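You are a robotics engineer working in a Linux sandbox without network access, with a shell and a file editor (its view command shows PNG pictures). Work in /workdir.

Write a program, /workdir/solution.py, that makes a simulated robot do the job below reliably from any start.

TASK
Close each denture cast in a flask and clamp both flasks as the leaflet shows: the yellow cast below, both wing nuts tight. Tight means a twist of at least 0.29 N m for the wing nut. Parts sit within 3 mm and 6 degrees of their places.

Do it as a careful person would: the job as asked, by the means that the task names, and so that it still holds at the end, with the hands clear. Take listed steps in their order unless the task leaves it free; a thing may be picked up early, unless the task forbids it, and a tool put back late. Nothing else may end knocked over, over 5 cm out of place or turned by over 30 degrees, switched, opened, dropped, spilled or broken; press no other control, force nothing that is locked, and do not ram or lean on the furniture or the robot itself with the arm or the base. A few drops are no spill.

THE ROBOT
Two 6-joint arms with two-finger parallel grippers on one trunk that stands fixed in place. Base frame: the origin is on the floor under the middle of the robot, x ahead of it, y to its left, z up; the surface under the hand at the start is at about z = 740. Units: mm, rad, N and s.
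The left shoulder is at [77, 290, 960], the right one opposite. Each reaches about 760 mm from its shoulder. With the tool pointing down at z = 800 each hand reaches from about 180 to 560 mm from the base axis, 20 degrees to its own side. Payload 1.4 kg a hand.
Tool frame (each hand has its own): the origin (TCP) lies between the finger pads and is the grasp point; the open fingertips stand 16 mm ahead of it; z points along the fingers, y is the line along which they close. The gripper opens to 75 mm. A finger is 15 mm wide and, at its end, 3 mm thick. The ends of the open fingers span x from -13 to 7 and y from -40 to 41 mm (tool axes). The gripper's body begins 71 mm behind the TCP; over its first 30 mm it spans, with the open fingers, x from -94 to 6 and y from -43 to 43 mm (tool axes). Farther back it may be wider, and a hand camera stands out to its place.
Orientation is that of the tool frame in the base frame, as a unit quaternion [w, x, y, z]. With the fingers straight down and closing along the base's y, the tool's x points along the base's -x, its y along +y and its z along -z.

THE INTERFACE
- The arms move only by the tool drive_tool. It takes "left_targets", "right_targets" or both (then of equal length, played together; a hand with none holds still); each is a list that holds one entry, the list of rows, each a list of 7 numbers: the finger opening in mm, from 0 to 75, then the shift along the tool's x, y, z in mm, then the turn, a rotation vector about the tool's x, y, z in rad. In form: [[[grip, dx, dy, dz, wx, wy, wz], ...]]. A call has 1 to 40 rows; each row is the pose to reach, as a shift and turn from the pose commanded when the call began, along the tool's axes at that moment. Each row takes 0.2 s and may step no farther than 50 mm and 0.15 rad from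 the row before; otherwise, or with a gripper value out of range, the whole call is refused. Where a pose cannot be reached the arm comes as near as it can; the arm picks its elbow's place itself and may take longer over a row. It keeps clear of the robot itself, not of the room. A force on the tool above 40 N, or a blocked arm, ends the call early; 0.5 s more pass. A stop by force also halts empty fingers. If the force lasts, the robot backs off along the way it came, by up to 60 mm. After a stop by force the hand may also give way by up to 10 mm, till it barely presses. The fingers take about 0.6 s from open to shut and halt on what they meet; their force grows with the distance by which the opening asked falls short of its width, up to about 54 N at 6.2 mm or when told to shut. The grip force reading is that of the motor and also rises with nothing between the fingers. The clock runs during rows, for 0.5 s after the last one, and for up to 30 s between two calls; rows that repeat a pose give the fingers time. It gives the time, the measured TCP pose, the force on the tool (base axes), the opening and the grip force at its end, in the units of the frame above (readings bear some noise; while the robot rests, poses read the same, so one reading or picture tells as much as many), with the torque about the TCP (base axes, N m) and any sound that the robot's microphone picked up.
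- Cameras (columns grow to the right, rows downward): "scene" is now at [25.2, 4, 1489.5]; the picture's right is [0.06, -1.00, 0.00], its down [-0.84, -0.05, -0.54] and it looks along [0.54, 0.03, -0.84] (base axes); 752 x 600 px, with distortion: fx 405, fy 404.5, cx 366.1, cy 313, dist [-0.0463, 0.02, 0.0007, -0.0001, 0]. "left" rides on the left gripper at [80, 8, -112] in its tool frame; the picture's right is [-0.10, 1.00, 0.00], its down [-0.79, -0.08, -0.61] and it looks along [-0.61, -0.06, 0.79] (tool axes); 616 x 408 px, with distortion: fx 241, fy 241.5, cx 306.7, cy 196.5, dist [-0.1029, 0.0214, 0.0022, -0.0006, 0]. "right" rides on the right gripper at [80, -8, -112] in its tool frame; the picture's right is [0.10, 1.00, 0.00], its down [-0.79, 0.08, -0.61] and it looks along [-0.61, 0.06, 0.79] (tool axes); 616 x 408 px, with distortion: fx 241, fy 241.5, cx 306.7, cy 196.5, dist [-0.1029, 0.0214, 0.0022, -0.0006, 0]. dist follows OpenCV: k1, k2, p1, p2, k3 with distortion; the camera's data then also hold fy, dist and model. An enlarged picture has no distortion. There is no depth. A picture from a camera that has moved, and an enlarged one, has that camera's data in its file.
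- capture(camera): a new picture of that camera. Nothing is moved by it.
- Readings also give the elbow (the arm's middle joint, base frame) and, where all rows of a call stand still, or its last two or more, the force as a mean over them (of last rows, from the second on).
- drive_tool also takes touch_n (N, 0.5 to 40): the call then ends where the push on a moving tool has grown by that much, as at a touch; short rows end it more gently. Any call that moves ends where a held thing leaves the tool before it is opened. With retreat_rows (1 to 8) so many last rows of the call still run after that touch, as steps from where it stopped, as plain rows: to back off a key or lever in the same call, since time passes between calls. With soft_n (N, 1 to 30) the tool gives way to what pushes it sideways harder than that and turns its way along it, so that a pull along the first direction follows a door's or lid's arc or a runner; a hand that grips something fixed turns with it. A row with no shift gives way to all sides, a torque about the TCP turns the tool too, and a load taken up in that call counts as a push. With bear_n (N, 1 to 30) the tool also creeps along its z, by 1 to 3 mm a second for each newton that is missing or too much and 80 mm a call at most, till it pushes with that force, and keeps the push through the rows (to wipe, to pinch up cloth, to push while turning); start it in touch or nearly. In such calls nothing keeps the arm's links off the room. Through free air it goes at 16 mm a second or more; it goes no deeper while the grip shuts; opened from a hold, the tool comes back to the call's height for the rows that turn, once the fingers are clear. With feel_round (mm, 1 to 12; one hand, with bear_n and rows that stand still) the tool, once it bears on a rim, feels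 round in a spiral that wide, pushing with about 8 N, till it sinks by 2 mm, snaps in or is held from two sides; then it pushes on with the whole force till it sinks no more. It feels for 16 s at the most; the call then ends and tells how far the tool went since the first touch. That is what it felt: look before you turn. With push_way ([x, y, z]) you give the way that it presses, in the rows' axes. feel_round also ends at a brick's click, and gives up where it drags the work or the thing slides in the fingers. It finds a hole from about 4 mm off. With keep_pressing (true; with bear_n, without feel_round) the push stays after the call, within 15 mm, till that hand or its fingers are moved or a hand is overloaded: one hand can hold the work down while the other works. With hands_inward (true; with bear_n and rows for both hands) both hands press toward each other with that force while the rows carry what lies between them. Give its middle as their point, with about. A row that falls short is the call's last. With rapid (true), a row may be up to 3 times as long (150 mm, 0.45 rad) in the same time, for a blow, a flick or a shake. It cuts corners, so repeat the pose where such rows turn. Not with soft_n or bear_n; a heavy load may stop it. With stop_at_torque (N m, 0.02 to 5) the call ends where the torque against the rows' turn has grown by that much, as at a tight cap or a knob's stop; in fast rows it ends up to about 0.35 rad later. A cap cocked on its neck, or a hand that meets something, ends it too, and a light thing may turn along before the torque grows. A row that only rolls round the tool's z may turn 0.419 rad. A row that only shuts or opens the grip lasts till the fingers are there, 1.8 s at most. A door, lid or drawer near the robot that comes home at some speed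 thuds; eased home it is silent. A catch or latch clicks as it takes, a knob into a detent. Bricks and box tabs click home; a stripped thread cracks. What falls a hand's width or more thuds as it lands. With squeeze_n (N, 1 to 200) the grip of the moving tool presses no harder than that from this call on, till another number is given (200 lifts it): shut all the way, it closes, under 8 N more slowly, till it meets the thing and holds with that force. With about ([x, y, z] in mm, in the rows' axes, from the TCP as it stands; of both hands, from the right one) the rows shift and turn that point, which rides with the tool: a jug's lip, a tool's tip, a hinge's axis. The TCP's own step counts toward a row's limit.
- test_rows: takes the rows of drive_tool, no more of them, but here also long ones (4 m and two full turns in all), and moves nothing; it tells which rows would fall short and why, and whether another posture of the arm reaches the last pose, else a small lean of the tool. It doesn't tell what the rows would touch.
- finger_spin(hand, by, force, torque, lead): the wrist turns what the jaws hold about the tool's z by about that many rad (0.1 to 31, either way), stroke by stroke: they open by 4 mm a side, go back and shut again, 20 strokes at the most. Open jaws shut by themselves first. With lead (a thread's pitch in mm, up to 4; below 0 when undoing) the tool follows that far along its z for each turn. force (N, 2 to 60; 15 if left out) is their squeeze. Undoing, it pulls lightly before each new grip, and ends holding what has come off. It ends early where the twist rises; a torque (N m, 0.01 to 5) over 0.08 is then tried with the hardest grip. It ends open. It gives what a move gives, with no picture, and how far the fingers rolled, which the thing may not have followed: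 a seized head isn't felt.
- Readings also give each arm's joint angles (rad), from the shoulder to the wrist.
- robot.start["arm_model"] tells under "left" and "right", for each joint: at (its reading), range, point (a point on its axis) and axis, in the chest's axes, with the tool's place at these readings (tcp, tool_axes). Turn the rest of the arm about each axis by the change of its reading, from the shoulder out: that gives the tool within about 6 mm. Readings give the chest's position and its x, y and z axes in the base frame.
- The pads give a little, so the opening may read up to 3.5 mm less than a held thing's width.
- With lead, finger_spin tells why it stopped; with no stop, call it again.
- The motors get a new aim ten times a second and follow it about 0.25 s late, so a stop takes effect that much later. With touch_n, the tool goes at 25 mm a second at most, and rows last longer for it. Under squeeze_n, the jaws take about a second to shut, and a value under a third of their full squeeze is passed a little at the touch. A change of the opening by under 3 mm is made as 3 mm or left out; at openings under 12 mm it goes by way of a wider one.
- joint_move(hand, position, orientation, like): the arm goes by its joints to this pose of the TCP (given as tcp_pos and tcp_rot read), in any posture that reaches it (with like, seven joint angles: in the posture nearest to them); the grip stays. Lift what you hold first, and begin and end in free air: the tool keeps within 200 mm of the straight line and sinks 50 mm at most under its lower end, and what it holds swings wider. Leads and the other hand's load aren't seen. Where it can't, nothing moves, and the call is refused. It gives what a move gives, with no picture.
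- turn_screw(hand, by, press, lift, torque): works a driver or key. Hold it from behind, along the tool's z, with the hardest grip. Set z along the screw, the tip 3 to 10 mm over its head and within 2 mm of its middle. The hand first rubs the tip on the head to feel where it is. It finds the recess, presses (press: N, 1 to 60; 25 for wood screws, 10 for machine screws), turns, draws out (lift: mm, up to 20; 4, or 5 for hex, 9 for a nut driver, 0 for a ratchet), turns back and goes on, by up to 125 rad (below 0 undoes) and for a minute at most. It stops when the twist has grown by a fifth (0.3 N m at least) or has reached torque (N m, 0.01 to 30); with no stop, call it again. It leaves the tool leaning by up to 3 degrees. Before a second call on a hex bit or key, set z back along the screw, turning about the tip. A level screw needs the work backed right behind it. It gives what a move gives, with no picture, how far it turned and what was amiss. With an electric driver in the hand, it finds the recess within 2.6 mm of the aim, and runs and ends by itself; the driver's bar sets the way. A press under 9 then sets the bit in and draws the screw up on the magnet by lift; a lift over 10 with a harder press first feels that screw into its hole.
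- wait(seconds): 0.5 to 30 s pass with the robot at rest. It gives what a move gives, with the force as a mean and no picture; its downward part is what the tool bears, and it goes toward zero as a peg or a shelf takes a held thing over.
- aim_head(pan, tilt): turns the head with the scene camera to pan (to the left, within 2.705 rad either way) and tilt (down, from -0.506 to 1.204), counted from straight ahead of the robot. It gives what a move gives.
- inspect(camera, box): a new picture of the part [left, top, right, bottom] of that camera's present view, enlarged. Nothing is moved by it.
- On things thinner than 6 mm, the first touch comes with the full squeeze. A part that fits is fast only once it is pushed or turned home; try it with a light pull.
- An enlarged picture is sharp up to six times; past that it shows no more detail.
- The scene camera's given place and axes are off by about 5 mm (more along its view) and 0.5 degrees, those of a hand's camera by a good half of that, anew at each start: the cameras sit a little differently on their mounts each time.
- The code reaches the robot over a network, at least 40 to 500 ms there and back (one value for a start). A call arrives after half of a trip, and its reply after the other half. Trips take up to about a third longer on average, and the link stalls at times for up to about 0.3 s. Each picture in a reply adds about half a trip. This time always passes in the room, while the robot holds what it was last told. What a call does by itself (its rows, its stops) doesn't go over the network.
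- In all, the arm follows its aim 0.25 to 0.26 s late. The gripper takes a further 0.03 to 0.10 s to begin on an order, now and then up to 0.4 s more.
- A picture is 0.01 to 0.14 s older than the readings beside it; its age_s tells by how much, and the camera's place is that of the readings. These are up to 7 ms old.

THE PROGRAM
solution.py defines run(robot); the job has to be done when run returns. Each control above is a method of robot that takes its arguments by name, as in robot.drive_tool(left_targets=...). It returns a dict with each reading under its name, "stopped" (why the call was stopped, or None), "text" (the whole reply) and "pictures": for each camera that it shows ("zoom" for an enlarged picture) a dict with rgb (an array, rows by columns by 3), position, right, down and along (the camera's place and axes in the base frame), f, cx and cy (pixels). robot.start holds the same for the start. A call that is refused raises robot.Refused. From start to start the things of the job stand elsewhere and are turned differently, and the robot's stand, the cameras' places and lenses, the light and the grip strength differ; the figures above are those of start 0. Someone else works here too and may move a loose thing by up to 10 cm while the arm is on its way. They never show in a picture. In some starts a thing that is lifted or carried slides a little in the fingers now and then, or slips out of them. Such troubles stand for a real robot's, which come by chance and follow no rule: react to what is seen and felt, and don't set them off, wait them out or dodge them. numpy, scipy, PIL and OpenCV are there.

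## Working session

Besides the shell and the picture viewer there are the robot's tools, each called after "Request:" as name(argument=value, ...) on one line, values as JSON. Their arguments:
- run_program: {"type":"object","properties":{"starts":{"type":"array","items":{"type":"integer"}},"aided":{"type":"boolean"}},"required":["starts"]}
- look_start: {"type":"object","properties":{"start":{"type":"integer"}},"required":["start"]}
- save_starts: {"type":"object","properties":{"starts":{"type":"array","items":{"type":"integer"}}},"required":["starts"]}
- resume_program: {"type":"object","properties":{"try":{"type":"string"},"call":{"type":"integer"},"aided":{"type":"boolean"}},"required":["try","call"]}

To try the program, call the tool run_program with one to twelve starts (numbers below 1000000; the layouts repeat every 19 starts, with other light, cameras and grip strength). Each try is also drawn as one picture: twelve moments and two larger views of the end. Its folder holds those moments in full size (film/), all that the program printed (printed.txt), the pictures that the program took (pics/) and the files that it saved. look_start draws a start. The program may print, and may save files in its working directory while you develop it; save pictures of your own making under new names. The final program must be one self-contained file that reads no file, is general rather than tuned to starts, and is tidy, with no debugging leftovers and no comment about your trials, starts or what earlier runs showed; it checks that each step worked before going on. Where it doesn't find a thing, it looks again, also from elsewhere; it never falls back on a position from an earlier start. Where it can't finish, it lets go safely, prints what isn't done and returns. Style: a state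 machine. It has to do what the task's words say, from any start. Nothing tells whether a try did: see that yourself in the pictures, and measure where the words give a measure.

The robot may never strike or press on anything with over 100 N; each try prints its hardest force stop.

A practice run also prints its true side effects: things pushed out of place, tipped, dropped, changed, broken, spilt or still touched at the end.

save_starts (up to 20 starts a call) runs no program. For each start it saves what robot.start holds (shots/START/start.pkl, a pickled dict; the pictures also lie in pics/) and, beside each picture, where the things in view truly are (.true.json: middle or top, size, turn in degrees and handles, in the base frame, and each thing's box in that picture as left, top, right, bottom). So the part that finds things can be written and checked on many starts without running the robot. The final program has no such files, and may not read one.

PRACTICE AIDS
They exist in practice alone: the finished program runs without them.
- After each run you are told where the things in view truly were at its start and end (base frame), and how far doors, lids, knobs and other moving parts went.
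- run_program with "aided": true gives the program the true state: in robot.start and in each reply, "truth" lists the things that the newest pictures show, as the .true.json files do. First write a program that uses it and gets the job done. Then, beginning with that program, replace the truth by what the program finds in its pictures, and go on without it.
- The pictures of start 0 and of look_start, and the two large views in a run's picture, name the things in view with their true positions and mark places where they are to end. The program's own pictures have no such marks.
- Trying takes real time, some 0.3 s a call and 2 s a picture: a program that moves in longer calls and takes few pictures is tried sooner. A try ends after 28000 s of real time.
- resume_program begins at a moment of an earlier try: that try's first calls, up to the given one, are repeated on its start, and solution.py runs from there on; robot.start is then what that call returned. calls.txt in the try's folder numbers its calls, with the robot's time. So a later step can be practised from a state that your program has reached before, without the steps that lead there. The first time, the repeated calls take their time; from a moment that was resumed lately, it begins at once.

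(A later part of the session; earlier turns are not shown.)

Request:
run_program(starts=[77,78,79,80,81,82,83,84,85,86,87,88], aided=false)

```text
start 77: the program ran to its end; ended at 1541 s after 812 calls; force stops 0; side effects: none; picture: runs/040_start77/film.png
truly, at the start (base frame, mm): flask clamp middle [468.0, 32.0, 838.0], turned -97.0 degrees; flask bottom middle [387.0, 243.0, 753.0], turned 5.0 degrees; yellow denture cast middle [320.0, -373.0, 753.0], turned 60.0 degrees; flask ring middle [348.0, 399.0, 756.0], turned 8.0 degrees; flask lid middle [295.0, -189.0, 745.0], turned -33.0 degrees; flask bottom middle [627.0, 468.0, 753.0], turned 67.0 degrees; blue denture cast middle [477.0, -353.0, 753.0], turned 115.0 degrees; flask ring middle [513.0, 285.0, 756.0], turned 12.0 degrees; flask lid middle [479.0, -137.0, 745.0], turned 79.0 degrees; pressure plate middle [310.0, 9.0, 745.0], turned -90.0 degrees; red yoke middle [598.0, -134.0, 746.0], turned -82.0 degrees; green spring middle [578.0, 165.0, 755.0], turned 145.0 degrees; green spring middle [599.0, 106.0, 755.0], turned -172.0 degrees; wing nut middle [498.0, 181.0, 751.0], turned -112.0 degrees; wing nut middle [468.0, 414.0, 751.0], turned 41.0 degrees
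truly, at the end (base frame, mm): flask clamp middle [345.0, 18.0, 838.0], turned -90.0 degrees; flask bottom middle [342.0, 19.0, 767.0], turned -90.0 degrees; flask ring middle [343.0, 18.0, 851.0], turned -90.0 degrees; flask lid middle [342.0, 18.0, 807.0], turned -90.0 degrees; flask bottom middle [343.0, 18.0, 826.0], turned -90.0 degrees; flask ring middle [342.0, 19.0, 792.0], turned -90.0 degrees; flask lid middle [343.0, 18.0, 866.0], turned -90.0 degrees; pressure plate middle [345.0, 18.0, 877.0], turned -91.0 degrees; red yoke middle [345.0, 17.0, 918.0], turned -91.0 degrees; green spring middle [345.0, -51.0, 897.0], turned 98.0 degrees; green spring middle [344.0, 86.0, 897.0], turned -39.0 degrees; wing nut middle [344.0, -50.0, 935.0], turned -84.0 degrees; wing nut middle [345.0, 86.0, 935.0], turned -44.0 degrees; green cast middle [338.0, -850.0, 753.0], turned -84.0 degrees
Both flasks are clamped and both wing nuts are tight.

start 78: the program ran to its end; ended at 1551 s after 815 calls; force stops 0; side effects: none; picture: runs/040_start78/film.png
truly, at the start (base frame, mm): flask clamp middle [453.0, -104.0, 838.0], turned -90.0 degrees; flask bottom middle [351.0, 64.0, 753.0], turned 15.0 degrees; yellow denture cast middle [406.0, -556.0, 753.0], turned -51.0 degrees; flask ring middle [349.0, 222.0, 756.0], turned 69.0 degrees; flask lid middle [361.0, -277.0, 745.0], turned 130.0 degrees; flask bottom middle [498.0, 63.0, 753.0], turned 86.0 degrees; blue denture cast middle [430.0, -421.0, 753.0], turned 63.0 degrees; flask ring middle [597.0, 195.0, 756.0], turned -93.0 degrees; flask lid middle [505.0, -311.0, 745.0], turned -10.0 degrees; pressure plate middle [334.0, -102.0, 745.0], turned -80.0 degrees; red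 yoke middle [609.0, -101.0, 746.0], turned 82.0 degrees; green spring middle [545.0, -160.0, 755.0], turned 73.0 degrees; green spring middle [431.0, 332.0, 755.0], turned -42.0 degrees; wing nut middle [519.0, 327.0, 751.0], turned 55.0 degrees; wing nut middle [594.0, 59.0, 751.0], turned -152.0 degrees
truly, at the end (base frame, mm): flask clamp middle [341.0, -6.0, 838.0], turned -87.0 degrees; flask bottom middle [339.0, -5.0, 826.0], turned -87.0 degrees; flask ring middle [338.0, -5.0, 792.0], turned -87.0 degrees; flask lid middle [339.0, -5.0, 866.0], turned -86.0 degrees; flask bottom middle [339.0, -5.0, 767.0], turned -87.0 degrees; flask ring middle [339.0, -5.0, 851.0], turned -87.0 degrees; flask lid middle [338.0, -5.0, 807.0], turned -87.0 degrees; pressure plate middle [341.0, -6.0, 877.0], turned -87.0 degrees; red yoke middle [340.0, -6.0, 918.0], turned 93.0 degrees; green spring middle [344.0, -74.0, 897.0], turned -66.0 degrees; green spring middle [337.0, 62.0, 897.0], turned 9.0 degrees; wing nut middle [337.0, 62.0, 935.0], turned -49.0 degrees; wing nut middle [344.0, -74.0, 935.0], turned -125.0 degrees
Both flasks are clamped and both wing nuts are tight.

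start 79: the program ran to its end; ended at 1551 s after 819 calls; force stops 0; side effects: none; picture: runs/040_start79/film.png
truly, at the start (base frame, mm): flask clamp middle [481.0, -113.0, 838.0], turned -72.0 degrees; flask bottom middle [281.0, 140.0, 753.0], turned 59.0 degrees; yellow denture cast middle [343.0, -356.0, 753.0], turned 83.0 degrees; flask ring middle [540.0, 414.0, 756.0], turned 155.0 degrees; flask lid middle [308.0, -225.0, 745.0], turned -138.0 degrees; flask bottom middle [408.0, 78.0, 753.0], turned -95.0 degrees; blue denture cast middle [433.0, -455.0, 753.0], turned -65.0 degrees; flask ring middle [577.0, 240.0, 756.0], turned -98.0 degrees; flask lid middle [526.0, -289.0, 745.0], turned -84.0 degrees; pressure plate middle [301.0, -36.0, 745.0], turned -82.0 degrees; red yoke middle [575.0, -443.0, 746.0], turned -170.0 degrees; green spring middle [388.0, 224.0, 755.0], turned 17.0 degrees; green spring middle [346.0, 248.0, 755.0], turned 6.0 degrees; wing nut middle [545.0, 65.0, 751.0], turned 18.0 degrees; wing nut middle [341.0, 348.0, 751.0], turned -93.0 degrees; leaflet middle [696.0, -134.0, 873.0], turned -93.0 degrees
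truly, at the end (base frame, mm): flask clamp middle [344.0, -26.0, 838.0], turned -88.0 degrees; flask bottom middle [342.0, -25.0, 767.0], turned -88.0 degrees; flask ring middle [344.0, -27.0, 851.0], turned -87.0 degrees; flask lid middle [342.0, -25.0, 807.0], turned -88.0 degrees; flask bottom middle [344.0, -26.0, 826.0], turned -87.0 degrees; flask ring middle [342.0, -25.0, 792.0], turned -88.0 degrees; flask lid middle [344.0, -27.0, 866.0], turned -87.0 degrees; pressure plate middle [344.0, -26.0, 877.0], turned -88.0 degrees; red yoke middle [343.0, -26.0, 918.0], turned -88.0 degrees; green spring middle [341.0, 42.0, 897.0], turned 71.0 degrees; green spring middle [346.0, -94.0, 897.0], turned 54.0 degrees; wing nut middle [347.0, -94.0, 935.0], turned -106.0 degrees; wing nut middle [341.0, 42.0, 935.0], turned 133.0 degrees
check: the bottom sits badly
Both flasks are clamped and both wing nuts are tight.

start 80: the program ran to its end; ended at 2388 s after 1094 calls; force stops 0; side effects: none; picture: runs/040_start80/film.png
truly, at the start (base frame, mm): flask clamp middle [481.0, -187.0, 838.0], turned 15.0 degrees; flask bottom middle [351.0, 29.0, 753.0], turned -91.0 degrees; yellow denture cast middle [321.0, -511.0, 753.0], turned 9.0 degrees; flask ring middle [323.0, 194.0, 756.0], turned -15.0 degrees; flask lid middle [352.0, -397.0, 745.0], turned -104.0 degrees; flask bottom middle [519.0, 31.0, 753.0], turned -157.0 degrees; blue denture cast middle [506.0, -518.0, 753.0], turned 105.0 degrees; flask ring middle [466.0, 181.0, 756.0], turned -15.0 degrees; flask lid middle [493.0, -363.0, 745.0], turned 173.0 degrees; pressure plate middle [323.0, -199.0, 745.0], turned -76.0 degrees; red yoke middle [611.0, -382.0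, 746.0], turned -69.0 degrees; green spring middle [561.0, 216.0, 755.0], turned -80.0 degrees; green spring middle [442.0, -54.0, 755.0], turned -177.0 degrees; wing nut middle [624.0, -35.0, 751.0], turned -118.0 degrees; wing nut middle [618.0, 230.0, 751.0], turned -40.0 degrees
truly, at the end (base frame, mm): flask clamp middle [344.0, -26.0, 838.0], turned 88.0 degrees; flask bottom middle [345.0, -25.0, 767.0], turned 88.0 degrees; flask ring middle [345.0, -25.0, 792.0], turned 87.0 degrees; flask lid middle [345.0, -26.0, 866.0], turned 88.0 degrees; flask bottom middle [345.0, -25.0, 826.0], turned 88.0 degrees; flask ring middle [345.0, -26.0, 851.0], turned 88.0 degrees; flask lid middle [344.0, -26.0, 807.0], turned 87.0 degrees; pressure plate middle [343.0, -26.0, 877.0], turned -92.0 degrees; red yoke middle [344.0, -26.0, 918.0], turned 88.0 degrees; green spring middle [340.0, -93.0, 897.0], turned -120.0 degrees; green spring middle [346.0, 42.0, 897.0], turned -127.0 degrees; wing nut middle [341.0, -94.0, 935.0], turned -132.0 degrees; wing nut middle [346.0, 42.0, 935.0], turned -30.0 degrees
set_down: no clear way for the arm
set_down: no clear way for the arm
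set_down: no clear way for the arm
set_down: no clear way for the arm
set_down: no clear way for the arm
set_down: no clear way for the arm
set_down: no clear way for the arm
set_down: no clear way for the arm
set_down: no clear way for the arm
set_down: no clear way for the arm
set_down: no clear way for the arm
Both flasks are clamped and both wing nuts are tight.

start 81: the program ran to its end; ended at 1930 s after 917 calls; force stops 0; side effects: none; picture: runs/040_start81/film.png
truly, at the start (base frame, mm): flask clamp middle [536.0, -149.0, 838.0], turned 3.0 degrees; flask bottom middle [455.0, 353.0, 753.0], turned -87.0 degrees; yellow denture cast middle [353.0, -383.0, 753.0], turned -9.0 degrees; flask ring middle [380.0, 186.0, 756.0], turned 72.0 degrees; flask lid middle [333.0, -255.0, 745.0], turned -115.0 degrees; flask bottom middle [541.0, 108.0, 753.0], turned -65.0 degrees; blue denture cast middle [478.0, -451.0, 753.0], turned -159.0 degrees; flask ring middle [673.0, 288.0, 756.0], turned -13.0 degrees; flask lid middle [489.0, -290.0, 745.0], turned 13.0 degrees; pressure plate middle [324.0, -57.0, 745.0], turned 102.0 degrees; red yoke middle [616.0, -483.0, 746.0], turned -126.0 degrees; green spring middle [721.0, 108.0, 755.0], turned 60.0 degrees; green spring middle [462.0, 1.0, 755.0], turned 11.0 degrees; wing nut middle [488.0, 207.0, 751.0], turned -164.0 degrees; wing nut middle [541.0, -43.0, 751.0], turned 60.0 degrees
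truly, at the end (base frame, mm): flask clamp middle [352.0, -4.0, 838.0], turned 85.0 degrees; flask bottom middle [353.0, -3.0, 826.0], turned 85.0 degrees; flask ring middle [353.0, -3.0, 792.0], turned 85.0 degrees; flask lid middle [353.0, -3.0, 866.0], turned 86.0 degrees; flask bottom middle [353.0, -3.0, 767.0], turned 85.0 degrees; flask ring middle [353.0, -3.0, 851.0], turned 86.0 degrees; flask lid middle [353.0, -3.0, 807.0], turned 85.0 degrees; pressure plate middle [352.0, -4.0, 877.0], turned 85.0 degrees; red yoke middle [352.0, -4.0, 918.0], turned -95.0 degrees; green spring middle [358.0, 64.0, 897.0], turned 18.0 degrees; green spring middle [346.0, -71.0, 897.0], turned 140.0 degrees; wing nut middle [358.0, 64.0, 935.0], turned 145.0 degrees; wing nut middle [346.0, -71.0, 935.0], turned 5.0 degrees
take: the spring has been moved
put_on: stopped in row 4 (right hand): the held thing left the tool; the commanded pose is now the measured one
the lid has slipped out of the hand
put_on: stopped in row 7 (right hand): the held thing left the tool; the commanded pose is now the measured one
the plate has slipped out of the hand
take: the plate is not well in the hand
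take: the plate is not well in the hand
Both flasks are clamped and both wing nuts are tight.

start 82: the program ran to its end; ended at 1561 s after 872 calls; force stops 0; side effects: none; picture: runs/040_start82/film.png
truly, at the start (base frame, mm): flask clamp middle [462.0, 6.0, 838.0], turned -96.0 degrees; flask bottom middle [328.0, 241.0, 753.0], turned -8.0 degrees; yellow denture cast middle [490.0, -449.0, 753.0], turned 33.0 degrees; flask ring middle [371.0, 466.0, 756.0], turned 36.0 degrees; flask lid middle [330.0, -203.0, 745.0], turned -161.0 degrees; flask bottom middle [452.0, 183.0, 753.0], turned -80.0 degrees; blue denture cast middle [484.0, -339.0, 753.0], turned 11.0 degrees; flask ring middle [565.0, 300.0, 756.0], turned -90.0 degrees; flask lid middle [473.0, -167.0, 745.0], turned -122.0 degrees; pressure plate middle [314.0, 5.0, 745.0], turned -83.0 degrees; red yoke middle [576.0, -137.0, 746.0], turned -99.0 degrees; green spring middle [606.0, 75.0, 755.0], turned -99.0 degrees; green spring middle [558.0, 468.0, 755.0], turned 92.0 degrees; wing nut middle [555.0, 195.0, 751.0], turned 132.0 degrees; wing nut middle [699.0, 365.0, 751.0], turned 7.0 degrees
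truly, at the end (base frame, mm): flask clamp middle [348.0, 7.0, 838.0], turned -91.0 degrees; flask bottom middle [345.0, 7.0, 767.0], turned -91.0 degrees; flask ring middle [345.0, 7.0, 792.0], turned -90.0 degrees; flask lid middle [346.0, 7.0, 866.0], turned -90.0 degrees; flask bottom middle [346.0, 6.0, 826.0], turned -90.0 degrees; flask ring middle [346.0, 7.0, 851.0], turned -90.0 degrees; flask lid middle [345.0, 7.0, 807.0], turned -90.0 degrees; pressure plate middle [348.0, 6.0, 877.0], turned -90.0 degrees; red yoke middle [348.0, 6.0, 918.0], turned -91.0 degrees; green spring middle [346.0, -61.0, 897.0], turned -148.0 degrees; green spring middle [348.0, 75.0, 897.0], turned 42.0 degrees; wing nut middle [349.0, 75.0, 935.0], turned 142.0 degrees; wing nut middle [347.0, -61.0, 935.0], turned -47.0 degrees; green cast middle [338.0, -850.0, 753.0], turned -84.0 degrees
take: stopped in row 7 (right hand): the held thing left the tool; the commanded pose is now the measured one
the yoke has slipped out of the hand
wind: stopped in row 9 (right hand): the torque grew by the amount asked; the commanded pose is now the measured one
Both flasks are clamped and both wing nuts are tight.

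start 83: the program ran to its end; ended at 1618 s after 795 calls; force stops 0; side effects: none; picture: runs/040_start83/film.png
truly, at the start (base frame, mm): flask clamp middle [512.0, -34.0, 838.0], turned -70.0 degrees; flask bottom middle [354.0, 243.0, 753.0], turned -10.0 degrees; yellow denture cast middle [394.0, -383.0, 753.0], turned 165.0 degrees; flask ring middle [461.0, 411.0, 756.0], turned -180.0 degrees; flask lid middle [398.0, -230.0, 745.0], turned -90.0 degrees; flask bottom middle [540.0, 135.0, 753.0], turned 172.0 degrees; blue denture cast middle [534.0, -384.0, 753.0], turned 177.0 degrees; flask ring middle [551.0, 284.0, 756.0], turned 96.0 degrees; flask lid middle [499.0, -250.0, 745.0], turned -90.0 degrees; pressure plate middle [374.0, -83.0, 745.0], turned -91.0 degrees; red yoke middle [627.0, -312.0, 746.0], turned 100.0 degrees; green spring middle [555.0, 412.0, 755.0], turned 171.0 degrees; green spring middle [407.0, 137.0, 755.0], turned -74.0 degrees; wing nut middle [736.0, 247.0, 751.0], turned 52.0 degrees; wing nut middle [710.0, 88.0, 751.0], turned 92.0 degrees
truly, at the end (base frame, mm): flask clamp middle [360.0, -8.0, 838.0], turned -87.0 degrees; flask bottom middle [358.0, -7.0, 767.0], turned -87.0 degrees; flask ring middle [357.0, -7.0, 792.0], turned -87.0 degrees; flask lid middle [357.0, -7.0, 807.0], turned -87.0 degrees; flask bottom middle [359.0, -7.0, 826.0], turned -87.0 degrees; flask ring middle [359.0, -7.0, 851.0], turned -87.0 degrees; flask lid middle [359.0, -7.0, 866.0], turned -87.0 degrees; pressure plate middle [360.0, -8.0, 877.0], turned -87.0 degrees; red yoke middle [360.0, -8.0, 918.0], turned -87.0 degrees; green spring middle [364.0, -75.0, 897.0], turned 82.0 degrees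; green spring middle [356.0, 61.0, 896.0], turned -66.0 degrees; wing nut middle [356.0, 60.0, 935.0], turned -76.0 degrees; wing nut middle [364.0, -75.0, 935.0], turned 113.0 degrees
take: the spring is not well in the hand
Both flasks are clamped and both wing nuts are tight.

start 84: the program ran to its end; ended at 1721 s after 878 calls; force stops 0; side effects: none; picture: runs/040_start84/film.png
truly, at the start (base frame, mm): flask clamp middle [503.0, -32.0, 838.0], turned -93.0 degrees; flask bottom middle [399.0, 130.0, 753.0], turned -90.0 degrees; yellow denture cast middle [382.0, -403.0, 753.0], turned 140.0 degrees; flask ring middle [405.0, 345.0, 756.0], turned 77.0 degrees; flask lid middle [394.0, -248.0, 745.0], turned -170.0 degrees; flask bottom middle [517.0, 145.0, 753.0], turned 178.0 degrees; blue denture cast middle [596.0, -384.0, 753.0], turned -14.0 degrees; flask ring middle [569.0, 266.0, 756.0], turned 97.0 degrees; flask lid middle [519.0, -254.0, 745.0], turned 85.0 degrees; pressure plate middle [365.0, -75.0, 745.0], turned -99.0 degrees; red yoke middle [630.0, -233.0, 746.0], turned -105.0 degrees; green spring middle [624.0, -22.0, 755.0], turned 103.0 degrees; green spring middle [330.0, 54.0, 755.0], turned 91.0 degrees; wing nut middle [453.0, 247.0, 751.0], turned 8.0 degrees; wing nut middle [667.0, 310.0, 751.0], turned 73.0 degrees
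truly, at the end (base frame, mm): flask clamp middle [357.0, 1.0, 838.0], turned -89.0 degrees; flask bottom middle [356.0, 0.0, 826.0], turned -89.0 degrees; flask ring middle [355.0, 1.0, 792.0], turned -88.0 degrees; flask lid middle [354.0, 1.0, 807.0], turned -88.0 degrees; flask bottom middle [355.0, 1.0, 767.0], turned -89.0 degrees; flask ring middle [356.0, 0.0, 851.0], turned -88.0 degrees; flask lid middle [355.0, 0.0, 866.0], turned -88.0 degrees; pressure plate middle [357.0, 1.0, 877.0], turned -89.0 degrees; red yoke middle [357.0, 0.0, 918.0], turned -89.0 degrees; green spring middle [358.0, -68.0, 897.0], turned -172.0 degrees; green spring middle [355.0, 68.0, 897.0], turned 173.0 degrees; wing nut middle [356.0, 69.0, 935.0], turned -40.0 degrees; wing nut middle [359.0, -67.0, 935.0], turned 89.0 degrees
no yoke is within reach
no yoke is within reach
Both flasks are clamped and both wing nuts are tight.

start 85: the program ran to its end; ended at 1619 s after 746 calls; force stops 0; side effects: none; picture: runs/040_start85/film.png
truly, at the start (base frame, mm): flask clamp middle [512.0, -38.0, 838.0], turned 104.0 degrees; flask bottom middle [300.0, 154.0, 753.0], turned -114.0 degrees; yellow denture cast middle [452.0, -445.0, 753.0], turned -47.0 degrees; flask ring middle [313.0, 379.0, 756.0], turned -145.0 degrees; flask lid middle [289.0, -186.0, 745.0], turned -157.0 degrees; flask bottom middle [462.0, 154.0, 753.0], turned 87.0 degrees; blue denture cast middle [322.0, -392.0, 753.0], turned -30.0 degrees; flask ring middle [499.0, 283.0, 756.0], turned 106.0 degrees; flask lid middle [438.0, -238.0, 745.0], turned 70.0 degrees; pressure plate middle [333.0, 27.0, 745.0], turned 6.0 degrees; red yoke middle [584.0, -299.0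, 746.0], turned 42.0 degrees; green spring middle [400.0, 241.0, 755.0], turned 32.0 degrees; green spring middle [631.0, 314.0, 755.0], turned -82.0 degrees; wing nut middle [431.0, 389.0, 751.0], turned 126.0 degrees; wing nut middle [471.0, 458.0, 751.0], turned -10.0 degrees
truly, at the end (base frame, mm): flask clamp middle [349.0, -26.0, 838.0], turned 90.0 degrees; flask bottom middle [350.0, -26.0, 826.0], turned 91.0 degrees; flask ring middle [350.0, -26.0, 792.0], turned 90.0 degrees; flask lid middle [350.0, -27.0, 866.0], turned 92.0 degrees; flask bottom middle [350.0, -25.0, 767.0], turned 90.0 degrees; flask ring middle [350.0, -26.0, 851.0], turned 91.0 degrees; flask lid middle [349.0, -26.0, 807.0], turned 90.0 degrees; pressure plate middle [349.0, -26.0, 877.0], turned 90.0 degrees; red yoke middle [349.0, -27.0, 918.0], turned 90.0 degrees; green spring middle [348.0, 41.0, 897.0], turned -110.0 degrees; green spring middle [349.0, -94.0, 897.0], turned -134.0 degrees; wing nut middle [349.0, -94.0, 935.0], turned 35.0 degrees; wing nut middle [349.0, 42.0, 935.0], turned -61.0 degrees; green cast middle [288.0, -850.0, 753.0], turned -84.0 degrees
Both flasks are clamped and both wing nuts are tight.

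start 86: the program ran to its end; ended at 1685 s after 826 calls; force stops 0; side effects: none; picture: runs/040_start86/film.png
truly, at the start (base frame, mm): flask clamp middle [502.0, -58.0, 838.0], turned -90.0 degrees; flask bottom middle [391.0, 188.0, 753.0], turned -1.0 degrees; yellow denture cast middle [374.0, -377.0, 753.0], turned 72.0 degrees; flask ring middle [386.0, 369.0, 756.0], turned -147.0 degrees; flask lid middle [375.0, -196.0, 745.0], turned -84.0 degrees; flask bottom middle [552.0, 118.0, 753.0], turned 163.0 degrees; blue denture cast middle [578.0, -474.0, 753.0], turned -50.0 degrees; flask ring middle [580.0, 344.0, 756.0], turned -134.0 degrees; flask lid middle [521.0, -305.0, 745.0], turned 94.0 degrees; pressure plate middle [380.0, 31.0, 745.0], turned 97.0 degrees; red yoke middle [691.0, -375.0, 746.0], turned -74.0 degrees; green spring middle [573.0, -210.0, 755.0], turned -44.0 degrees; green spring middle [480.0, 230.0, 755.0], turned -93.0 degrees; wing nut middle [607.0, -26.0, 751.0], turned 142.0 degrees; wing nut middle [622.0, 225.0, 751.0], turned -40.0 degrees
truly, at the end (base frame, mm): flask clamp middle [363.0, 1.0, 838.0], turned -89.0 degrees; flask bottom middle [360.0, 1.0, 767.0], turned -89.0 degrees; flask ring middle [360.0, 1.0, 792.0], turned -89.0 degrees; flask lid middle [360.0, 1.0, 807.0], turned -88.0 degrees; flask bottom middle [361.0, 1.0, 826.0], turned -87.0 degrees; flask ring middle [361.0, 1.0, 851.0], turned -86.0 degrees; flask lid middle [361.0, 1.0, 866.0], turned -87.0 degrees; pressure plate middle [362.0, 1.0, 877.0], turned 91.0 degrees; red yoke middle [362.0, 0.0, 918.0], turned 91.0 degrees; green spring middle [364.0, -68.0, 897.0], turned -42.0 degrees; green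 spring middle [361.0, 68.0, 897.0], turned 131.0 degrees; wing nut middle [364.0, -67.0, 935.0], turned 64.0 degrees; wing nut middle [361.0, 69.0, 935.0], turned -45.0 degrees
Both flasks are clamped and both wing nuts are tight.

start 87: the program ran to its end; ended at 1504 s after 763 calls; force stops 0; side effects: none; picture: runs/040_start87/film.png
truly, at the start (base frame, mm): flask clamp middle [476.0, -45.0, 838.0], turned -89.0 degrees; flask bottom middle [336.0, 217.0, 753.0], turned -173.0 degrees; yellow denture cast middle [326.0, -407.0, 753.0], turned -105.0 degrees; flask ring middle [314.0, 383.0, 756.0], turned 137.0 degrees; flask lid middle [323.0, -169.0, 745.0], turned -74.0 degrees; flask bottom middle [575.0, 116.0, 753.0], turned 171.0 degrees; blue denture cast middle [460.0, -378.0, 753.0], turned -105.0 degrees; flask ring middle [498.0, 284.0, 756.0], turned -79.0 degrees; flask lid middle [461.0, -238.0, 745.0], turned 168.0 degrees; pressure plate middle [361.0, 60.0, 745.0], turned -80.0 degrees; red yoke middle [632.0, -344.0, 746.0], turned 67.0 degrees; green spring middle [603.0, -118.0, 755.0], turned 128.0 degrees; green spring middle [672.0, 218.0, 755.0], turned -146.0 degrees; wing nut middle [647.0, -86.0, 751.0], turned 93.0 degrees; wing nut middle [615.0, 418.0, 751.0], turned 131.0 degrees
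truly, at the end (base frame, mm): flask clamp middle [354.0, -3.0, 838.0], turned -89.0 degrees; flask bottom middle [352.0, -2.0, 767.0], turned -89.0 degrees; flask ring middle [352.0, -2.0, 792.0], turned -89.0 degrees; flask lid middle [352.0, -2.0, 807.0], turned -89.0 degrees; flask bottom middle [352.0, -3.0, 826.0], turned -89.0 degrees; flask ring middle [352.0, -3.0, 851.0], turned -89.0 degrees; flask lid middle [352.0, -3.0, 866.0], turned -89.0 degrees; pressure plate middle [353.0, -3.0, 877.0], turned -89.0 degrees; red yoke middle [353.0, -3.0, 918.0], turned 91.0 degrees; green spring middle [354.0, -71.0, 897.0], turned 174.0 degrees; green spring middle [352.0, 66.0, 897.0], turned -141.0 degrees; wing nut middle [354.0, -71.0, 935.0], turned 72.0 degrees; wing nut middle [353.0, 65.0, 935.0], turned -81.0 degrees; green cast middle [338.0, -850.0, 753.0], turned -84.0 degrees
Both flasks are clamped and both wing nuts are tight.

start 88: the program ran to its end; ended at 1922 s after 914 calls; force stops 0; side effects: none; picture: runs/040_start88/film.png
truly, at the start (base frame, mm): flask clamp middle [468.0, 8.0, 838.0], turned -86.0 degrees; flask bottom middle [364.0, 176.0, 753.0], turned -173.0 degrees; yellow denture cast middle [426.0, -371.0, 753.0], turned 131.0 degrees; flask ring middle [330.0, 394.0, 756.0], turned 173.0 degrees; flask lid middle [359.0, -169.0, 745.0], turned -95.0 degrees; flask bottom middle [587.0, 210.0, 753.0], turned -96.0 degrees; blue denture cast middle [483.0, -203.0, 753.0], turned 141.0 degrees; flask ring middle [718.0, 305.0, 756.0], turned 141.0 degrees; flask lid middle [599.0, -11.0, 745.0], turned -95.0 degrees; pressure plate middle [303.0, 3.0, 745.0], turned 93.0 degrees; red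 yoke middle [595.0, -231.0, 746.0], turned -71.0 degrees; green spring middle [301.0, 261.0, 755.0], turned 174.0 degrees; green spring middle [415.0, 406.0, 755.0], turned -113.0 degrees; wing nut middle [603.0, 315.0, 751.0], turned 123.0 degrees
truly, at the end (base frame, mm): flask clamp middle [346.0, 4.0, 838.0], turned -92.0 degrees; flask bottom middle [344.0, 4.0, 767.0], turned -91.0 degrees; flask ring middle [344.0, 4.0, 792.0], turned -91.0 degrees; flask lid middle [344.0, 4.0, 807.0], turned -92.0 degrees; flask bottom middle [344.0, 4.0, 826.0], turned -90.0 degrees; flask ring middle [345.0, 4.0, 851.0], turned -90.0 degrees; flask lid middle [344.0, 3.0, 866.0], turned -90.0 degrees; pressure plate middle [345.0, 3.0, 877.0], turned 88.0 degrees; red yoke middle [345.0, 4.0, 918.0], turned 88.0 degrees; green spring middle [347.0, 71.0, 897.0], turned 74.0 degrees; green spring middle [343.0, -64.0, 897.0], turned 87.0 degrees; wing nut middle [348.0, 72.0, 935.0], turned -53.0 degrees; wing nut middle [343.0, -64.0, 935.0], turned 67.0 degrees; green cast middle [338.0, -850.0, 753.0], turned -84.0 degrees
put_on: stopped in row 6 (left hand): the held thing left the tool; the commanded pose is now the measured one
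the bottom has slipped out of the hand
take: the plate is not where it was
take: the plate has been moved
take: the plate has been moved
take: the plate has been moved
take: the plate has been moved
take: the plate has been moved
take: the plate has been moved
take: the plate has been moved
take: the plate has been moved
Both flasks are clamped and both wing nuts are tight.
```

```bash
cd /workdir; ls runs | tail -14; for s in 77 78 79 80 81 82 83 84 85 86 87 88; do echo == $s; grep -h "calibrate\|BUG" runs/040_start$s/log.txt | cut -c1-150; grep -h "wound" runs/040_start$s/log.txt | tail -3; done
```

```text
039_start70
039_start71
040_start77
040_start78
040_start79
040_start80
040_start81
040_start82
040_start83
040_start84
040_start85
040_start86
040_start87
040_start88
== 77
   3 c3 calibrate 0 [-0.7  1.9  2.6 -0.3  0.1  0.1] (np.float64(0.8494597366212638), np.float64(122.70955195097268))
   4 c4 calibrate 0 [-2.5 -1.2 -1.9  0.1  0.0 -0.1] (np.float64(0.856147772491283), np.float64(128.51228716579993))
2862 c776 wound 51 twist 0.71 height -0.1
2917 c792 wound 32 twist 0.68 height -0.31
2978 c809 wound 38 twist 1.64 height 0.21
== 78
   3 c3 calibrate 0 [-0.8 -0.5  3.2 -0.1  0.1  0.1] (np.float64(0.8937251455282791), np.float64(120.86212852401063))
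   4 c4 calibrate 0 [ 1.3  1.1 -1.9  0.3  0.1 -0.2] (np.float64(0.8550894732803571), np.float64(128.00483099967175))
2832 c781 wound 90 twist 0.5 height 0.38
2887 c796 wound 69 twist 0.57 height 0.12
2942 c813 wound 38 twist 0.66 height 0.07
== 79
   3 c3 calibrate 0 [ 2.2  2.4 -2.0 -0.3  0.1  0.1] (np.float64(0.8566488950733598), np.float64(128.06652275845448))
   5 c4 calibrate 0 [-1.9  2.8  1.3 -0.1  0.1  0.0] (np.float64(0.8473978268049736), np.float64(124.60147607728565))
3023 c782 wound 68 twist 0.93 height 0.02
3066 c797 wound 18 twist 0.55 height -0.07
3130 c816 wound 38 twist 0.89 height -0.01
== 80
   3 c3 calibrate 0 [-1.5 -3.3  3.2 -0.3  0.1  0.3] (np.float64(0.8521707080232483), np.float64(121.10113027173462))
   5 c4 calibrate 0 [-5.3  1.0  5.1  0.1  0.0 -0.0] (np.float64(0.8494775985941718), np.float64(121.16080421667093))
4365 c1056 wound 84 twist 0.52 height 0.02
4436 c1072 wound 68 twist 0.66 height 0.51
4508 c1092 wound 38 twist 0.72 height 0.32
== 81
   3 c3 calibrate 0 [-0.4 -0.1  3.2 -0.1  0.1  0.0] (np.float64(0.9061169062944555), np.float64(121.8983326817526))
   4 c4 calibrate 0 [-0.4  0.4  0.4 -0.0  0.0  0.0] (np.float64(0.8808616415376134), np.float64(126.3675385393712))
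3456 c881 wound 138 twist 0.5 height 0.07
3532 c899 wound 68 twist 0.65 height -0.22
3594 c915 wound 38 twist 1.43 height -0.63
== 82
   4 c3 calibrate 0 [ 2.5  1.7 -1.6 -0.1  0.1  0.0] (np.float64(0.8930813211063877), np.float64(127.34627797847017))
   5 c4 calibrate 0 [-1.6  1.9 -4.2  0.0  0.0 -0.1] (np.float64(0.8675470148913564), np.float64(132.27894217377516))
2914 c831 wound 38 twist 1.62 height 0.18
2973 c852 wound 31 twist 0.83 height -0.22
3031 c869 wound 38 twist 1.55 height 0.12
== 83
   3 c3 calibrate 0 [-0.1 -1.1 -1.8  0.0  0.1 -0.0] (np.float64(0.8707953256958019), np.float64(128.9102236250352))
   6 c4 calibrate 0 [-1.9 -1.1 -0.4  0.2  0.1 -0.1] (np.float64(0.8805491047974119), np.float64(126.24935409291848))
3006 c757 wound 50 twist 1.3 height 0.01
3084 c775 wound 65 twist 0.79 height -0.62
3156 c792 wound 19 twist 0.67 height 0.57
== 84
   3 c3 calibrate 0 [-0.8 -1.5  0.3 -0.1  0.0  0.1] (np.float64(0.8756080467186791), np.float64(125.27245007124455))
   5 c4 calibrate 0 [-4.6 -0.5  8.0  0.1  0.1  0.0] (np.float64(0.8813677531514765), np.float64(114.8505953320191))
3167 c841 wound 70 twist 1.32 height -0.06
3218 c857 wound 25 twist 0.6 height -0.12
3295 c875 wound 38 twist 1.46 height 0.2
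== 85
   3 c3 calibrate 0 [-0.8  2.0 -1.6 -0.2  0.0  0.1] (np.float64(0.8934052234174888), np.float64(127.75744424149657))
   6 c4 calibrate 0 [-2.6 -1.0  1.4  0.3  0.1 -0.2] (np.float64(0.8902879078675396), np.float64(123.51091969590566))
3039 c707 wound 94 twist 0.51 height 0.02
3136 c726 wound 74 twist 0.56 height 0.24
3219 c744 wound 38 twist 0.74 height -0.19
== 86
   3 c3 calibrate 0 [ 1.6 -2.0 -1.2  0.1  0.1 -0.0] (np.float64(0.8045248377892426), np.float64(127.20082991846564))
   5 c4 calibrate 0 [ 3.1 -2.4 -1.3  0.3  0.1 -0.2] (np.float64(0.8923954619429032), np.float64(128.25941608815347))
2953 c792 wound 75 twist 0.51 height 0.2
3010 c806 wound 69 twist 0.55 height 0.33
3066 c823 wound 38 twist 0.71 height 0.36
== 87
   3 c3 calibrate 0 [-4.4  0.3  0.2 -0.0  0.0 -0.0] (np.float64(0.8727470869365479), np.float64(126.88634070914878))
   4 c4 calibrate 0 [-6.4  1.2  5.9  0.3  0.0 -0.2] (np.float64(0.8994227658089328), np.float64(118.30683399179296))
2782 c725 wound 147 twist 0.59 height -0.28
2859 c742 wound 77 twist 0.56 height 0.21
2926 c760 wound 38 twist 1.54 height -0.36
== 88
   3 c3 calibrate 0 [-0.9 -0.9  2.0 -0.1  0.1  0.0] (np.float64(0.8570342835666859), np.float64(122.73369828457945))
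   5 c4 calibrate 0 [-2.6 -2.1 -0.7  0.2  0.1 -0.0] (np.float64(0.8825798616277176), np.float64(126.97901422345019))
3516 c879 wound 65 twist 0.51 height -0.28
3579 c893 wound 69 twist 0.5 height -0.01
3648 c911 wound 38 twist 0.66 height 0.25
```

```bash
cd /workdir/dev; cat plan.py
```

```text
from eyes import *
# ---------------------------------------------------------------- planning

PARKED = {side: np.array([1.15 * side, -0.1, 1.75, 1.2, 0.0, 0.0]) for side in (1, -1)}
RELEASE = 6.0
HALF_STROKE = rad(100)


class Trouble(Exception):
    """A step did not work out."""


def stepping_stones(arm, q):
    """Postures above and behind a posture."""
    T = arm.tool(q)
    out = arm.outward(T[:3, 3])
    for (back, up), way in itertools.product(((0, 35), (0, 80), (60, 25), (120, 25), (90, 90), (0, 150), (60, 220)),
                                             (out, np.array([1.0, 0, 0]))):
        tipped = (nudged(T, np.r_[up * UP - back * way, pitch * np.cross(out, UP)]) for pitch in (0, 0.2, 0.45, 0.8))
        stone = next((stone for stone in map(arm.joints, tipped) if leeway(stone) > 0.02), None)
        if stone is not None and (back or way is out):
            yield stone


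def low_stones(arm, goal, chance):
    """Postures round about the way to a goal that keep the load near the table, and others right above them."""
    for share in np.clip(chance.uniform(-0.3, 1.5, 130), 0, 1):
        T = arm.tool(arm.q + share * (goal - arm.q))
        place = T[:3, 3] + chance.normal(0, (75, 75, 0))
        turn = np.cross(arm.outward(T[:3, 3]), arm.outward(place))[2] + chance.normal(0, 0.25)
        T = pose(rot_z(turn) @ T[:3, :3], place)
        height = apply(T @ arm.hold, arm.held.shape.hull.corners)[:, 2].min() - TABLE
        for drop in [height - chance.choice((28, 28, 60))] + [0] * int(share in (0, 1) and height > 70):
            stone = arm.nearest(shift(z=-drop) @ T)
            if leeway(stone) > 0.02:
                yield stone


def peril(bench, part, starts):
    """For the straight lines between the starts, how badly the part would land if it slipped on its way."""
    tops = np.zeros(GRID.shape[:2], np.float32)
    cloud = bench.cloud()
    np.maximum.at(tops, cell_of(cloud[cloud[:, 0] > 200]), cloud[cloud[:, 0] > 200, 2] - TABLE)
    tops = cv2.dilate(tops, disc(part.shape.high[1] + 8))
    shares = np.linspace(0.05, 0.95, 8)[:, None]
    points = (starts[:, None, None] * (1 - shares) + starts[:, None] * shares).reshape(-1, 3)
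    height, below = np.maximum(points[:, 2] - TABLE, 0), tops[cell_of(points)]
    near_edge = np.clip(50 + 0.25 * height - bench.free[cell_of(points)], 0, None) / 12
    return (height / 70 + near_edge + 1.0 * (below > 0) + 12 * (below > height + 5)).reshape(len(starts), len(starts), -1).mean(2)


def way_to(arm, goal, bench, cloud, margin=18.0):
    """Postures to go through to a goal, clear of the cloud; what is carried stays low and over the table."""
    chance = np.random.default_rng(int(margin))
    between = arm.q + chance.uniform(0, 1, (80, 1)) * (goal - arm.q)
    between += chance.normal((0, -0.25, 0, 0.2, 0, 0), (0.25, 0.25, 0.3, 0.25, 0.1, 0.4), (80, 6))
    nodes = np.array([arm.q, goal, *stepping_stones(arm, arm.q), *stepping_stones(arm, goal),
                      *[q for q in between if leeway(q) > 0.02], *(low_stones(arm, goal, chance) if arm.held else ())])
    ends = [(arm.tool(q)[:3, 3], travel_room(arm, q, cloud)) for q in nodes[:2]]

    def clear(q):
        place = arm.tool(q)[:3, 3]
        needs = [min(room - 2.5 + 0.12 * norm(place - end), max(room - 3, 9) + 0.2 * max(norm(place - end) - 80, 0))
                 for end, room in ends]
        return travel_room(arm, q, cloud) > min(margin, *needs)

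    nodes = nodes[[k < 2 or clear(q) for k, q in enumerate(nodes)]]
    places = np.array([arm.tool(q)[:3, 3] for q in nodes])
    lengths = norm(places[:, None] - places, axis=2) + 120 * norm(nodes[:, None] - nodes, axis=2)
    costs, checked = 150 + lengths, set()
    if arm.held:
        feet = np.array([apply(arm.tool(q) @ arm.hold, arm.held.shape.middle * (1, 1, 0)) for q in nodes])
        costs += 1.5 * (norm(feet[:, None] - feet, axis=2) + 40) * peril(bench, arm.held, feet)
    for _ in range(700):
        route, before = [1], dijkstra(costs, indices=0, return_predecessors=True)[1]
        if before[1] < 0:
            break
        while route[0]:
            route.insert(0, before[route[0]])
        for a, b in zip(route, route[1:]):
            samples = chance.permutation(np.linspace(nodes[a], nodes[b], 3 + int(lengths[a, b] / 14))[1:-1])
            if (a, b) not in checked and not all(map(clear, samples)):
                costs[a, b] = costs[b, a] = np.inf
                break
            checked.add((a, b))
        else:
            return nodes[route[1:]]
    if margin > 5:
        return way_to(arm, goal, bench, cloud, margin / 2)
    raise Trouble('no clear way for the arm')


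def raised(T, height):
    """A tool pose moved up along the faces of its pads."""
    return shift(*height * unit(UP - T[2, 1] * T[:3, 1])) @ T


def awkwardness(arm, T, opening, cloud, rise=45.0):
    """How badly a tool pose suits an arm that comes from above; infinite if not at all."""
    poses, postures = [T, raised(T, rise)], []
    if abs(T[2, 1]) > 0.8 or (FINGER_TIP.corners * (1, 0, 1) @ T[2, :3]).min() + T[2, 3] - abs(T[2, 1]) * opening / 2 < TABLE:
        return np.inf
    for T in poses:
        postures.append(arm.joints(T))
        if leeway(postures[-1]) < 0.02:
            return np.inf
    near, room = cloud[abs(cloud - T[:3, 3]).max(1) < 330], 99.0
    for T, q in zip(poses, postures):
        room = min(room, finger_room(T, opening, near) + 5, hand_room(arm.side, T, opening, near), link_room(arm.side, q, near))
        if room < 6:
            return np.inf
    roll, lean, cramp = abs(postures[0][5]), abs(postures[0][4]), max(0.12 - min(map(leeway, postures)), 0)
    return 0.15 * roll + 0.5 * lean + max(16 - room, 0) / 5 + 8 * cramp + 1.5 * stretch(postures[0])


def heading_from(arm, T):
    """How far a downward tool is turned from pointing its camera at the shoulder."""
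    out = arm.outward(T[:3, 3])
    return wrap(yaw_of(T @ pose(DOWN)) - math.atan2(out[1], out[0]))


class Move:
    """A part, the arm and grasp to take it with, and where it goes: to its seat, or elsewhere on the table."""

    def __init__(self, cost, part, arm, grasp, goal=None, to_seat=False):
        self.cost, self.part, self.arm, self.grasp, self.goal, self.to_seat = cost, part, arm, grasp, goal, to_seat


def by_cost(moves):
    return sorted((move for move in moves if move.cost < np.inf), key=lambda move: move.cost)


def pickups(arms, part, cloud):
    def failures(grasp):
        return sum(norm(gap(grasp.T, other.T) * (1, 1, 1, 40, 40, 40)) < 18 for other in part.botched)

    return by_cost(Move(grasp.cost + failures(grasp) + awkwardness(arm, part.T @ grasp.T, grasp.opening, cloud), part, arm, grasp)
                   for arm in arms for grasp in GRASPS[part.kind])


def seats(bench):
    """The poses at which the next part may go on."""
    placed = bench.clamp.riders
    kind, height, _ = STEPS[len(placed)]
    if kind in ('spring', 'nut'):
        posts = [bench.clamp.T @ shift(x, 0, height) for x in POSTS]
        return [post @ pose(rot_z(yaw)) for post in posts for yaw in np.arange(0, 2 * math.pi, rad(15 if kind == 'nut' else 45))
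                if not any(other.kind == kind and norm(other.T[:2, 3] - post[:2, 3]) < 30 for other in placed)]
    below = bench.clamp if kind in ('bottom', 'plate', 'yoke') else [part for part in placed if part.kind != kind
                                                                     and not part.kind.endswith('cast')][-1]
    return [levelled(below.T, TABLE + height) @ pose(rot_z(yaw)) for yaw in np.arange(0, 6, PERIOD.get(kind, 7))]


def seating(bench, move, cloud):
    """The move carried on to the best of the seats."""
    kind, _, entry = STEPS[len(bench.clamp.riders)]
    arm, grasp = move.arm, move.grasp
    goals = [goal for goal in seats(bench) if kind != 'nut' or rad(70) < heading_from(arm, goal @ grasp.T) < HALF_STROKE]
    costs = [(awkwardness(arm, goal @ grasp.T, grasp.width + RELEASE, cloud, entry + 15), goal) for goal in goals]
    cost, goal = min(costs, key=lambda item: item[0], default=(np.inf, None))
    return Move(move.cost + 1.5 * cost, move.part, arm, grasp, goal, True)


def resting_places(bench, part, R, cloud, keep_clear, liking):
    """Free poses on the table with the attitude R, in the order of their spots' liking."""
    shape = part.shape
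    spots = GRID[::12, ::12][bench.free[::12, ::12] > 35]
    taken = cKDTree(np.vstack([cloud[cloud[:, 2] < TABLE + 100], keep_clear])[:, :2])
    spots = spots[taken.query(spots)[0] > shape.high[1] + 22]
    for T in part.places[-3:]:
        spots = spots[norm(spots - T[:2, 3], axis=1) > 10]
    rest = shift(z=-TABLE) @ resting(shape, R, np.zeros(2))
    rim = thinned(apply(rest, shape.cloud) * (1, 1, 0), 8)
    for spot in spots[np.argsort(liking(spots))][:90]:
        poses = [flat(*spot, turn) for turn in np.arange(0, 2 * math.pi, rad(30))]
        yield [T @ rest for T in poses if taken.query(apply(T, rim)[:, :2])[0].min() > 22
               and bench.free[cell_of(apply(T, rim))].min() > 12]


def relay(bench, part, starts, ends, cloud, keep_clear, lying=False):
    """A move to a place on the table from which one of the ends, if any are given, can take the part on."""
    def liking(spots):
        handy = np.min([abs(norm(spots - (60, 300 * move.arm.side), axis=1) - 380) for move in ends or starts], 0)
        return norm(spots - part.T[:2, 3], axis=1) + 3 * np.maximum(handy - 60, 0) + 4 * np.maximum(95.0 - bench.free[cell_of(spots)], 0)

    def cost_at(T, moves):
        within_reach = (move for move in moves if leeway(move.arm.joints(T @ move.grasp.closed)) > 0.05)
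        return next(((move.cost + cost, move) for move in itertools.islice(within_reach, 5)
                     for cost in [awkwardness(move.arm, T @ move.grasp.closed, move.grasp.opening, cloud)] if cost < 2),
                    (np.inf, None))

    found, R = [], part.T[:3, :3] if lying else rot_z(yaw_of(part.T))
    for rank, poses in enumerate(resting_places(bench, part, R, cloud, keep_clear, liking)):
        for T in poses:
            onward = cost_at(T, ends)[0] if ends else 0
            cost, start = cost_at(T, starts) if onward < np.inf else (np.inf, None)
            if start:
                found.append(Move(2 + len(part.places) + cost + onward + 0.03 * rank, part, start.arm, start.grasp, T))
        if len(found) > 12:
            break
    return by_cost(found)[:1]


def around(body, margin):
    """Points that keep other parts at a distance from a body."""
    a = np.linspace(0, 2 * math.pi, 8, endpoint=False)
    return thinned((thinned(body.cloud * (1, 1, 0), 12)[:, None] + margin * level(np.c_[np.cos(a), np.sin(a)], 0)).reshape(-1, 3), 8)


def next_move(bench, arms):
    """The best way to bring the leaflet's next part to its seat, or nearer to it."""
    kind = STEPS[len(bench.clamp.riders)][0]
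    parts = [part for part in bench.loose if part.kind == kind]
    starts = {part: pickups(arms, part, bench.cloud(part)) for part in parts}
    direct = []
    for part in parts:
        cloud = bench.cloud(part)
        for start in [start for start in starts[part] if start.grasp.fit_to_place][:40]:
            if start.cost < min([move.cost for move in direct], default=np.inf):
                direct.append(seating(bench, start, cloud))
    direct = by_cost(direct)[:1]
    if direct and direct[0].cost < 3.5:
        return direct[0]
    cloud, keep_clear = bench.cloud(*parts), around(bench.clamp, 45)
    grasps = [grasp for grasp in GRASPS[kind] if grasp.fit_to_place][:4 if kind == 'spring' else 80]
    ends = by_cost(seating(bench, Move(grasp.cost, None, arm, grasp), cloud) for arm in arms for grasp in grasps)
    ends = [end for end in ends if end.cost < ends[0].cost + 1.5]
    for onward in (ends, []):
        moves = by_cost(direct + [move for part in parts if starts[part]
                                  for move in relay(bench, part, starts[part], onward, bench.cloud(part), keep_clear)])
        if moves:
            return moves[0]
    for part in parts:
        if starts[part] and tilt_of(part.T) > rad(70):
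            righting = [Move(0, part, arm, grasp) for arm in arms for grasp in GRASPS[kind]
                        if -rad(60) < grasp.pitch < -rad(35) and abs((part.T @ grasp.T)[2, 1]) < 0.14]
            for move in relay(bench, part, starts[part], righting, bench.cloud(part), keep_clear, lying=True):
                return move
    return None


def vantage(arms, spot, cloud):
    """The best move of an empty hand to where its camera shows a spot on the table, or None."""
    moves = []
    for arm, pitch, distance in itertools.product(arms, np.radians([0, 20, 40]), (130, 190, 260)):
        out = arm.outward(np.r_[spot, TABLE])
        T = pose(rot_z(math.atan2(out[1], out[0])) @ rot_y(-pitch) @ DOWN, (*spot, TABLE)) @ shift(x=-30, z=-distance)
        moves.append(Move(awkwardness(arm, T, 75, cloud, 0) + distance / 100, None, arm, None, T))
    return next(iter(by_cost(moves)), None)


# ---------------------------------------------------------------- bringing the clamp within reach

POST_GRIP_HEIGHT, POST_GRIP_DEPTH, POST_GRIP_PITCH = 100.0, 10.0, rad(68)


def post_reach(T):
    """How far the farther of a clamp's posts is from the shoulder on its side."""
    posts = sorted(apply(T, [(x, 0, 0) for x in POSTS])[:, :2], key=lambda post: -post[1])
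    return max(norm(post - (60, 300 * side)) for post, side in zip(posts, (1, -1)))


def post_grip(arm, post, splay):
    out = arm.outward(post)
    return pose(rot_z(math.atan2(out[1], out[0]) - arm.side * splay) @ rot_y(-POST_GRIP_PITCH) @ DOWN, post) @ shift(z=POST_GRIP_DEPTH)


class Drag:
    """Both hands pull the clamp by its posts to a goal; they are splayed while one post is behind the other."""

    def __init__(self, bench, arms, goal, splay):
        self.arms, self.goal, self.splay, start = arms, goal, splay, bench.clamp.T
        self.posts = dict(zip(arms, sorted(POSTS, key=lambda x: -apply(goal, (x, 0, 0))[1])))
        step = gap(goal, start)
        self.poses = [nudged(start, share * step) for share in np.linspace(0, 1, 3 + int(norm(step[:3]) / 25 + 4 * abs(step[5])))]
        self.lane = np.vstack([around(Body('clamp', T), 6) for T in self.poses])
        lane = cKDTree(self.lane[:, :2])
        self.blockers = [part for part in bench.loose
                         if lane.query(part.cloud[:, :2])[0].min() < 14 or self.room(part.cloud) < 10]
        self.apart = min(hand_room(arm.side, grips[arm], 50, hand_points(other, grips[other], 50))
                         for grips in map(self.grips, self.poses) for arm, other in (arms, arms[::-1]))
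        self.cost = (len(self.blockers) + abs(step[5]) + splay + norm(step[:3]) / 200
                     + max(post_reach(goal) - 375, 0) / 10 + max(38 - self.apart, 0) / 6)

    def grips(self, T):
        return {arm: post_grip(arm, apply(T, (x, 0, POST_GRIP_HEIGHT)), self.splay * abs(T[0, 0]))
                for arm, x in self.posts.items()}

    def room(self, cloud):
        return min(hand_room(arm.side, grip @ shift(z=-back), 50, cloud) for T in self.poses[::2] + self.poses[-1:]
                   for arm, grip in self.grips(T).items() for back in (0, 30))

    def possible(self):
        """Whether the arms reach all the way, clear of each other and of the other's post."""
        for T in self.poses:
            grips = self.grips(T)
            for arm, other in (self.arms, self.arms[::-1]):
                post = apply(T, [(self.posts[other], 0, z) for z in range(0, 200, 5)])
                cloud = np.vstack([post, hand_points(other, grips[other], 50), SHOULDER_PLATE])
                if leeway(arm.joints(grips[arm])) < 0.02 or hand_room(arm.side, grips[arm], 50, cloud) < 12:
                    return False
        return True


def plan_drag(bench, arms):
    drags = []
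    for yaw, y in itertools.product((-math.pi / 2, math.pi / 2), (0, -20, 20)):
        goals = [flat(x, y, yaw) for x in range(345, 420, 5) if bench.free[cell_of((x, y))] > 50]
        if goals and abs(wrap(yaw - yaw_of(bench.clamp.T))) < rad(130):
            splays = (0, 0.2, 0.4) if abs(bench.clamp.T[0, 0]) > 0.6 else (0,)
            drags += [Drag(bench, arms, goals[0], splay) for splay in splays]
    return next((drag for drag in by_cost(drags) if drag.possible()), None)


def clearing_move(bench, arms, drag):
    """The best move that takes a part out of the clamp's lane."""
    keep_clear = np.vstack([drag.lane, around(Body('clamp', drag.goal), 45)]
                           + [hand_points(arm, grip, 50) for T in drag.poses for arm, grip in drag.grips(T).items()])
    keep_clear = keep_clear[keep_clear[:, 2] < TABLE + 55]
    for part in sorted(drag.blockers, key=lambda part: part.T[0, 3]):
        cloud = bench.cloud(part)
        starts = pickups(arms, part, cloud)
        for move in relay(bench, part, starts, [], cloud, keep_clear) if starts else []:
            return move
    return None


class Rake:
    """Fingertips set down behind a part that lies too far to be taken draw it nearer."""

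    def __init__(self, arm, part, way, pitch, length):
        self.arm, self.part, self.way, self.pitch, self.length = arm, part, way, pitch, length
        self.opening = 60.0 if part.shape.radius > 70 else 25.0

    def start(self):
        """The tool's pose behind the part."""
        middle = self.part.middle
        beyond = ((self.part.cloud - middle) @ self.way).max() + 8 + 9 * math.tan(self.pitch)
        spot = (middle + beyond * self.way) * (1, 1, 0) + (TABLE + 3) * UP
        return Grasp(spot, math.atan2(self.way[1], self.way[0]), self.pitch, 0, 0).T

    def cost(self, cloud):
        lane = np.linspace(0, self.length + 20, 4)[:, None] * self.way
        swept = cKDTree(np.vstack([self.part.cloud[:, :2] - step[:2] for step in lane]))
        if swept.query(cloud[cloud[:, 2] < TABLE + 30, :2])[0].min(initial=99) < 15:
            return np.inf
        return self.length / 100 + self.pitch + max(awkwardness(self.arm, shift(*-step) @ self.start(), self.opening, cloud)
                                                    for step in lane)


def plan_rake(bench, arms, part):
    cloud, rakes = bench.cloud(part), []
    for arm in arms:
        out = arm.outward(part.middle)
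        ways = [rot_z(turn) @ out for turn in (0, -0.35, 0.35)]
        if part.shape.radius > 70:
            ways.append(part.T[:3, 1] * np.sign(part.T[:3, 1] @ out))
        for way in ways:
            surplus = norm(part.middle[:2] - (60, 300 * arm.side)) - 450
            for pitch, length in itertools.product(np.radians([30, 38, 45, 52]), (surplus, surplus / 2)):
                if way @ out > 0.7 and 20 < length < 300:
                    rake = Rake(arm, part, way, pitch, length)
                    askew = abs(way @ part.T[:3, 0]) * (part.shape.radius > 70)
                    rakes.append((rake.cost(cloud) + 3 * askew + 4 * (length < surplus), rake))
    cost, rake = min(rakes, key=lambda item: item[0], default=(np.inf, None))
    return rake if cost < np.inf else None
```

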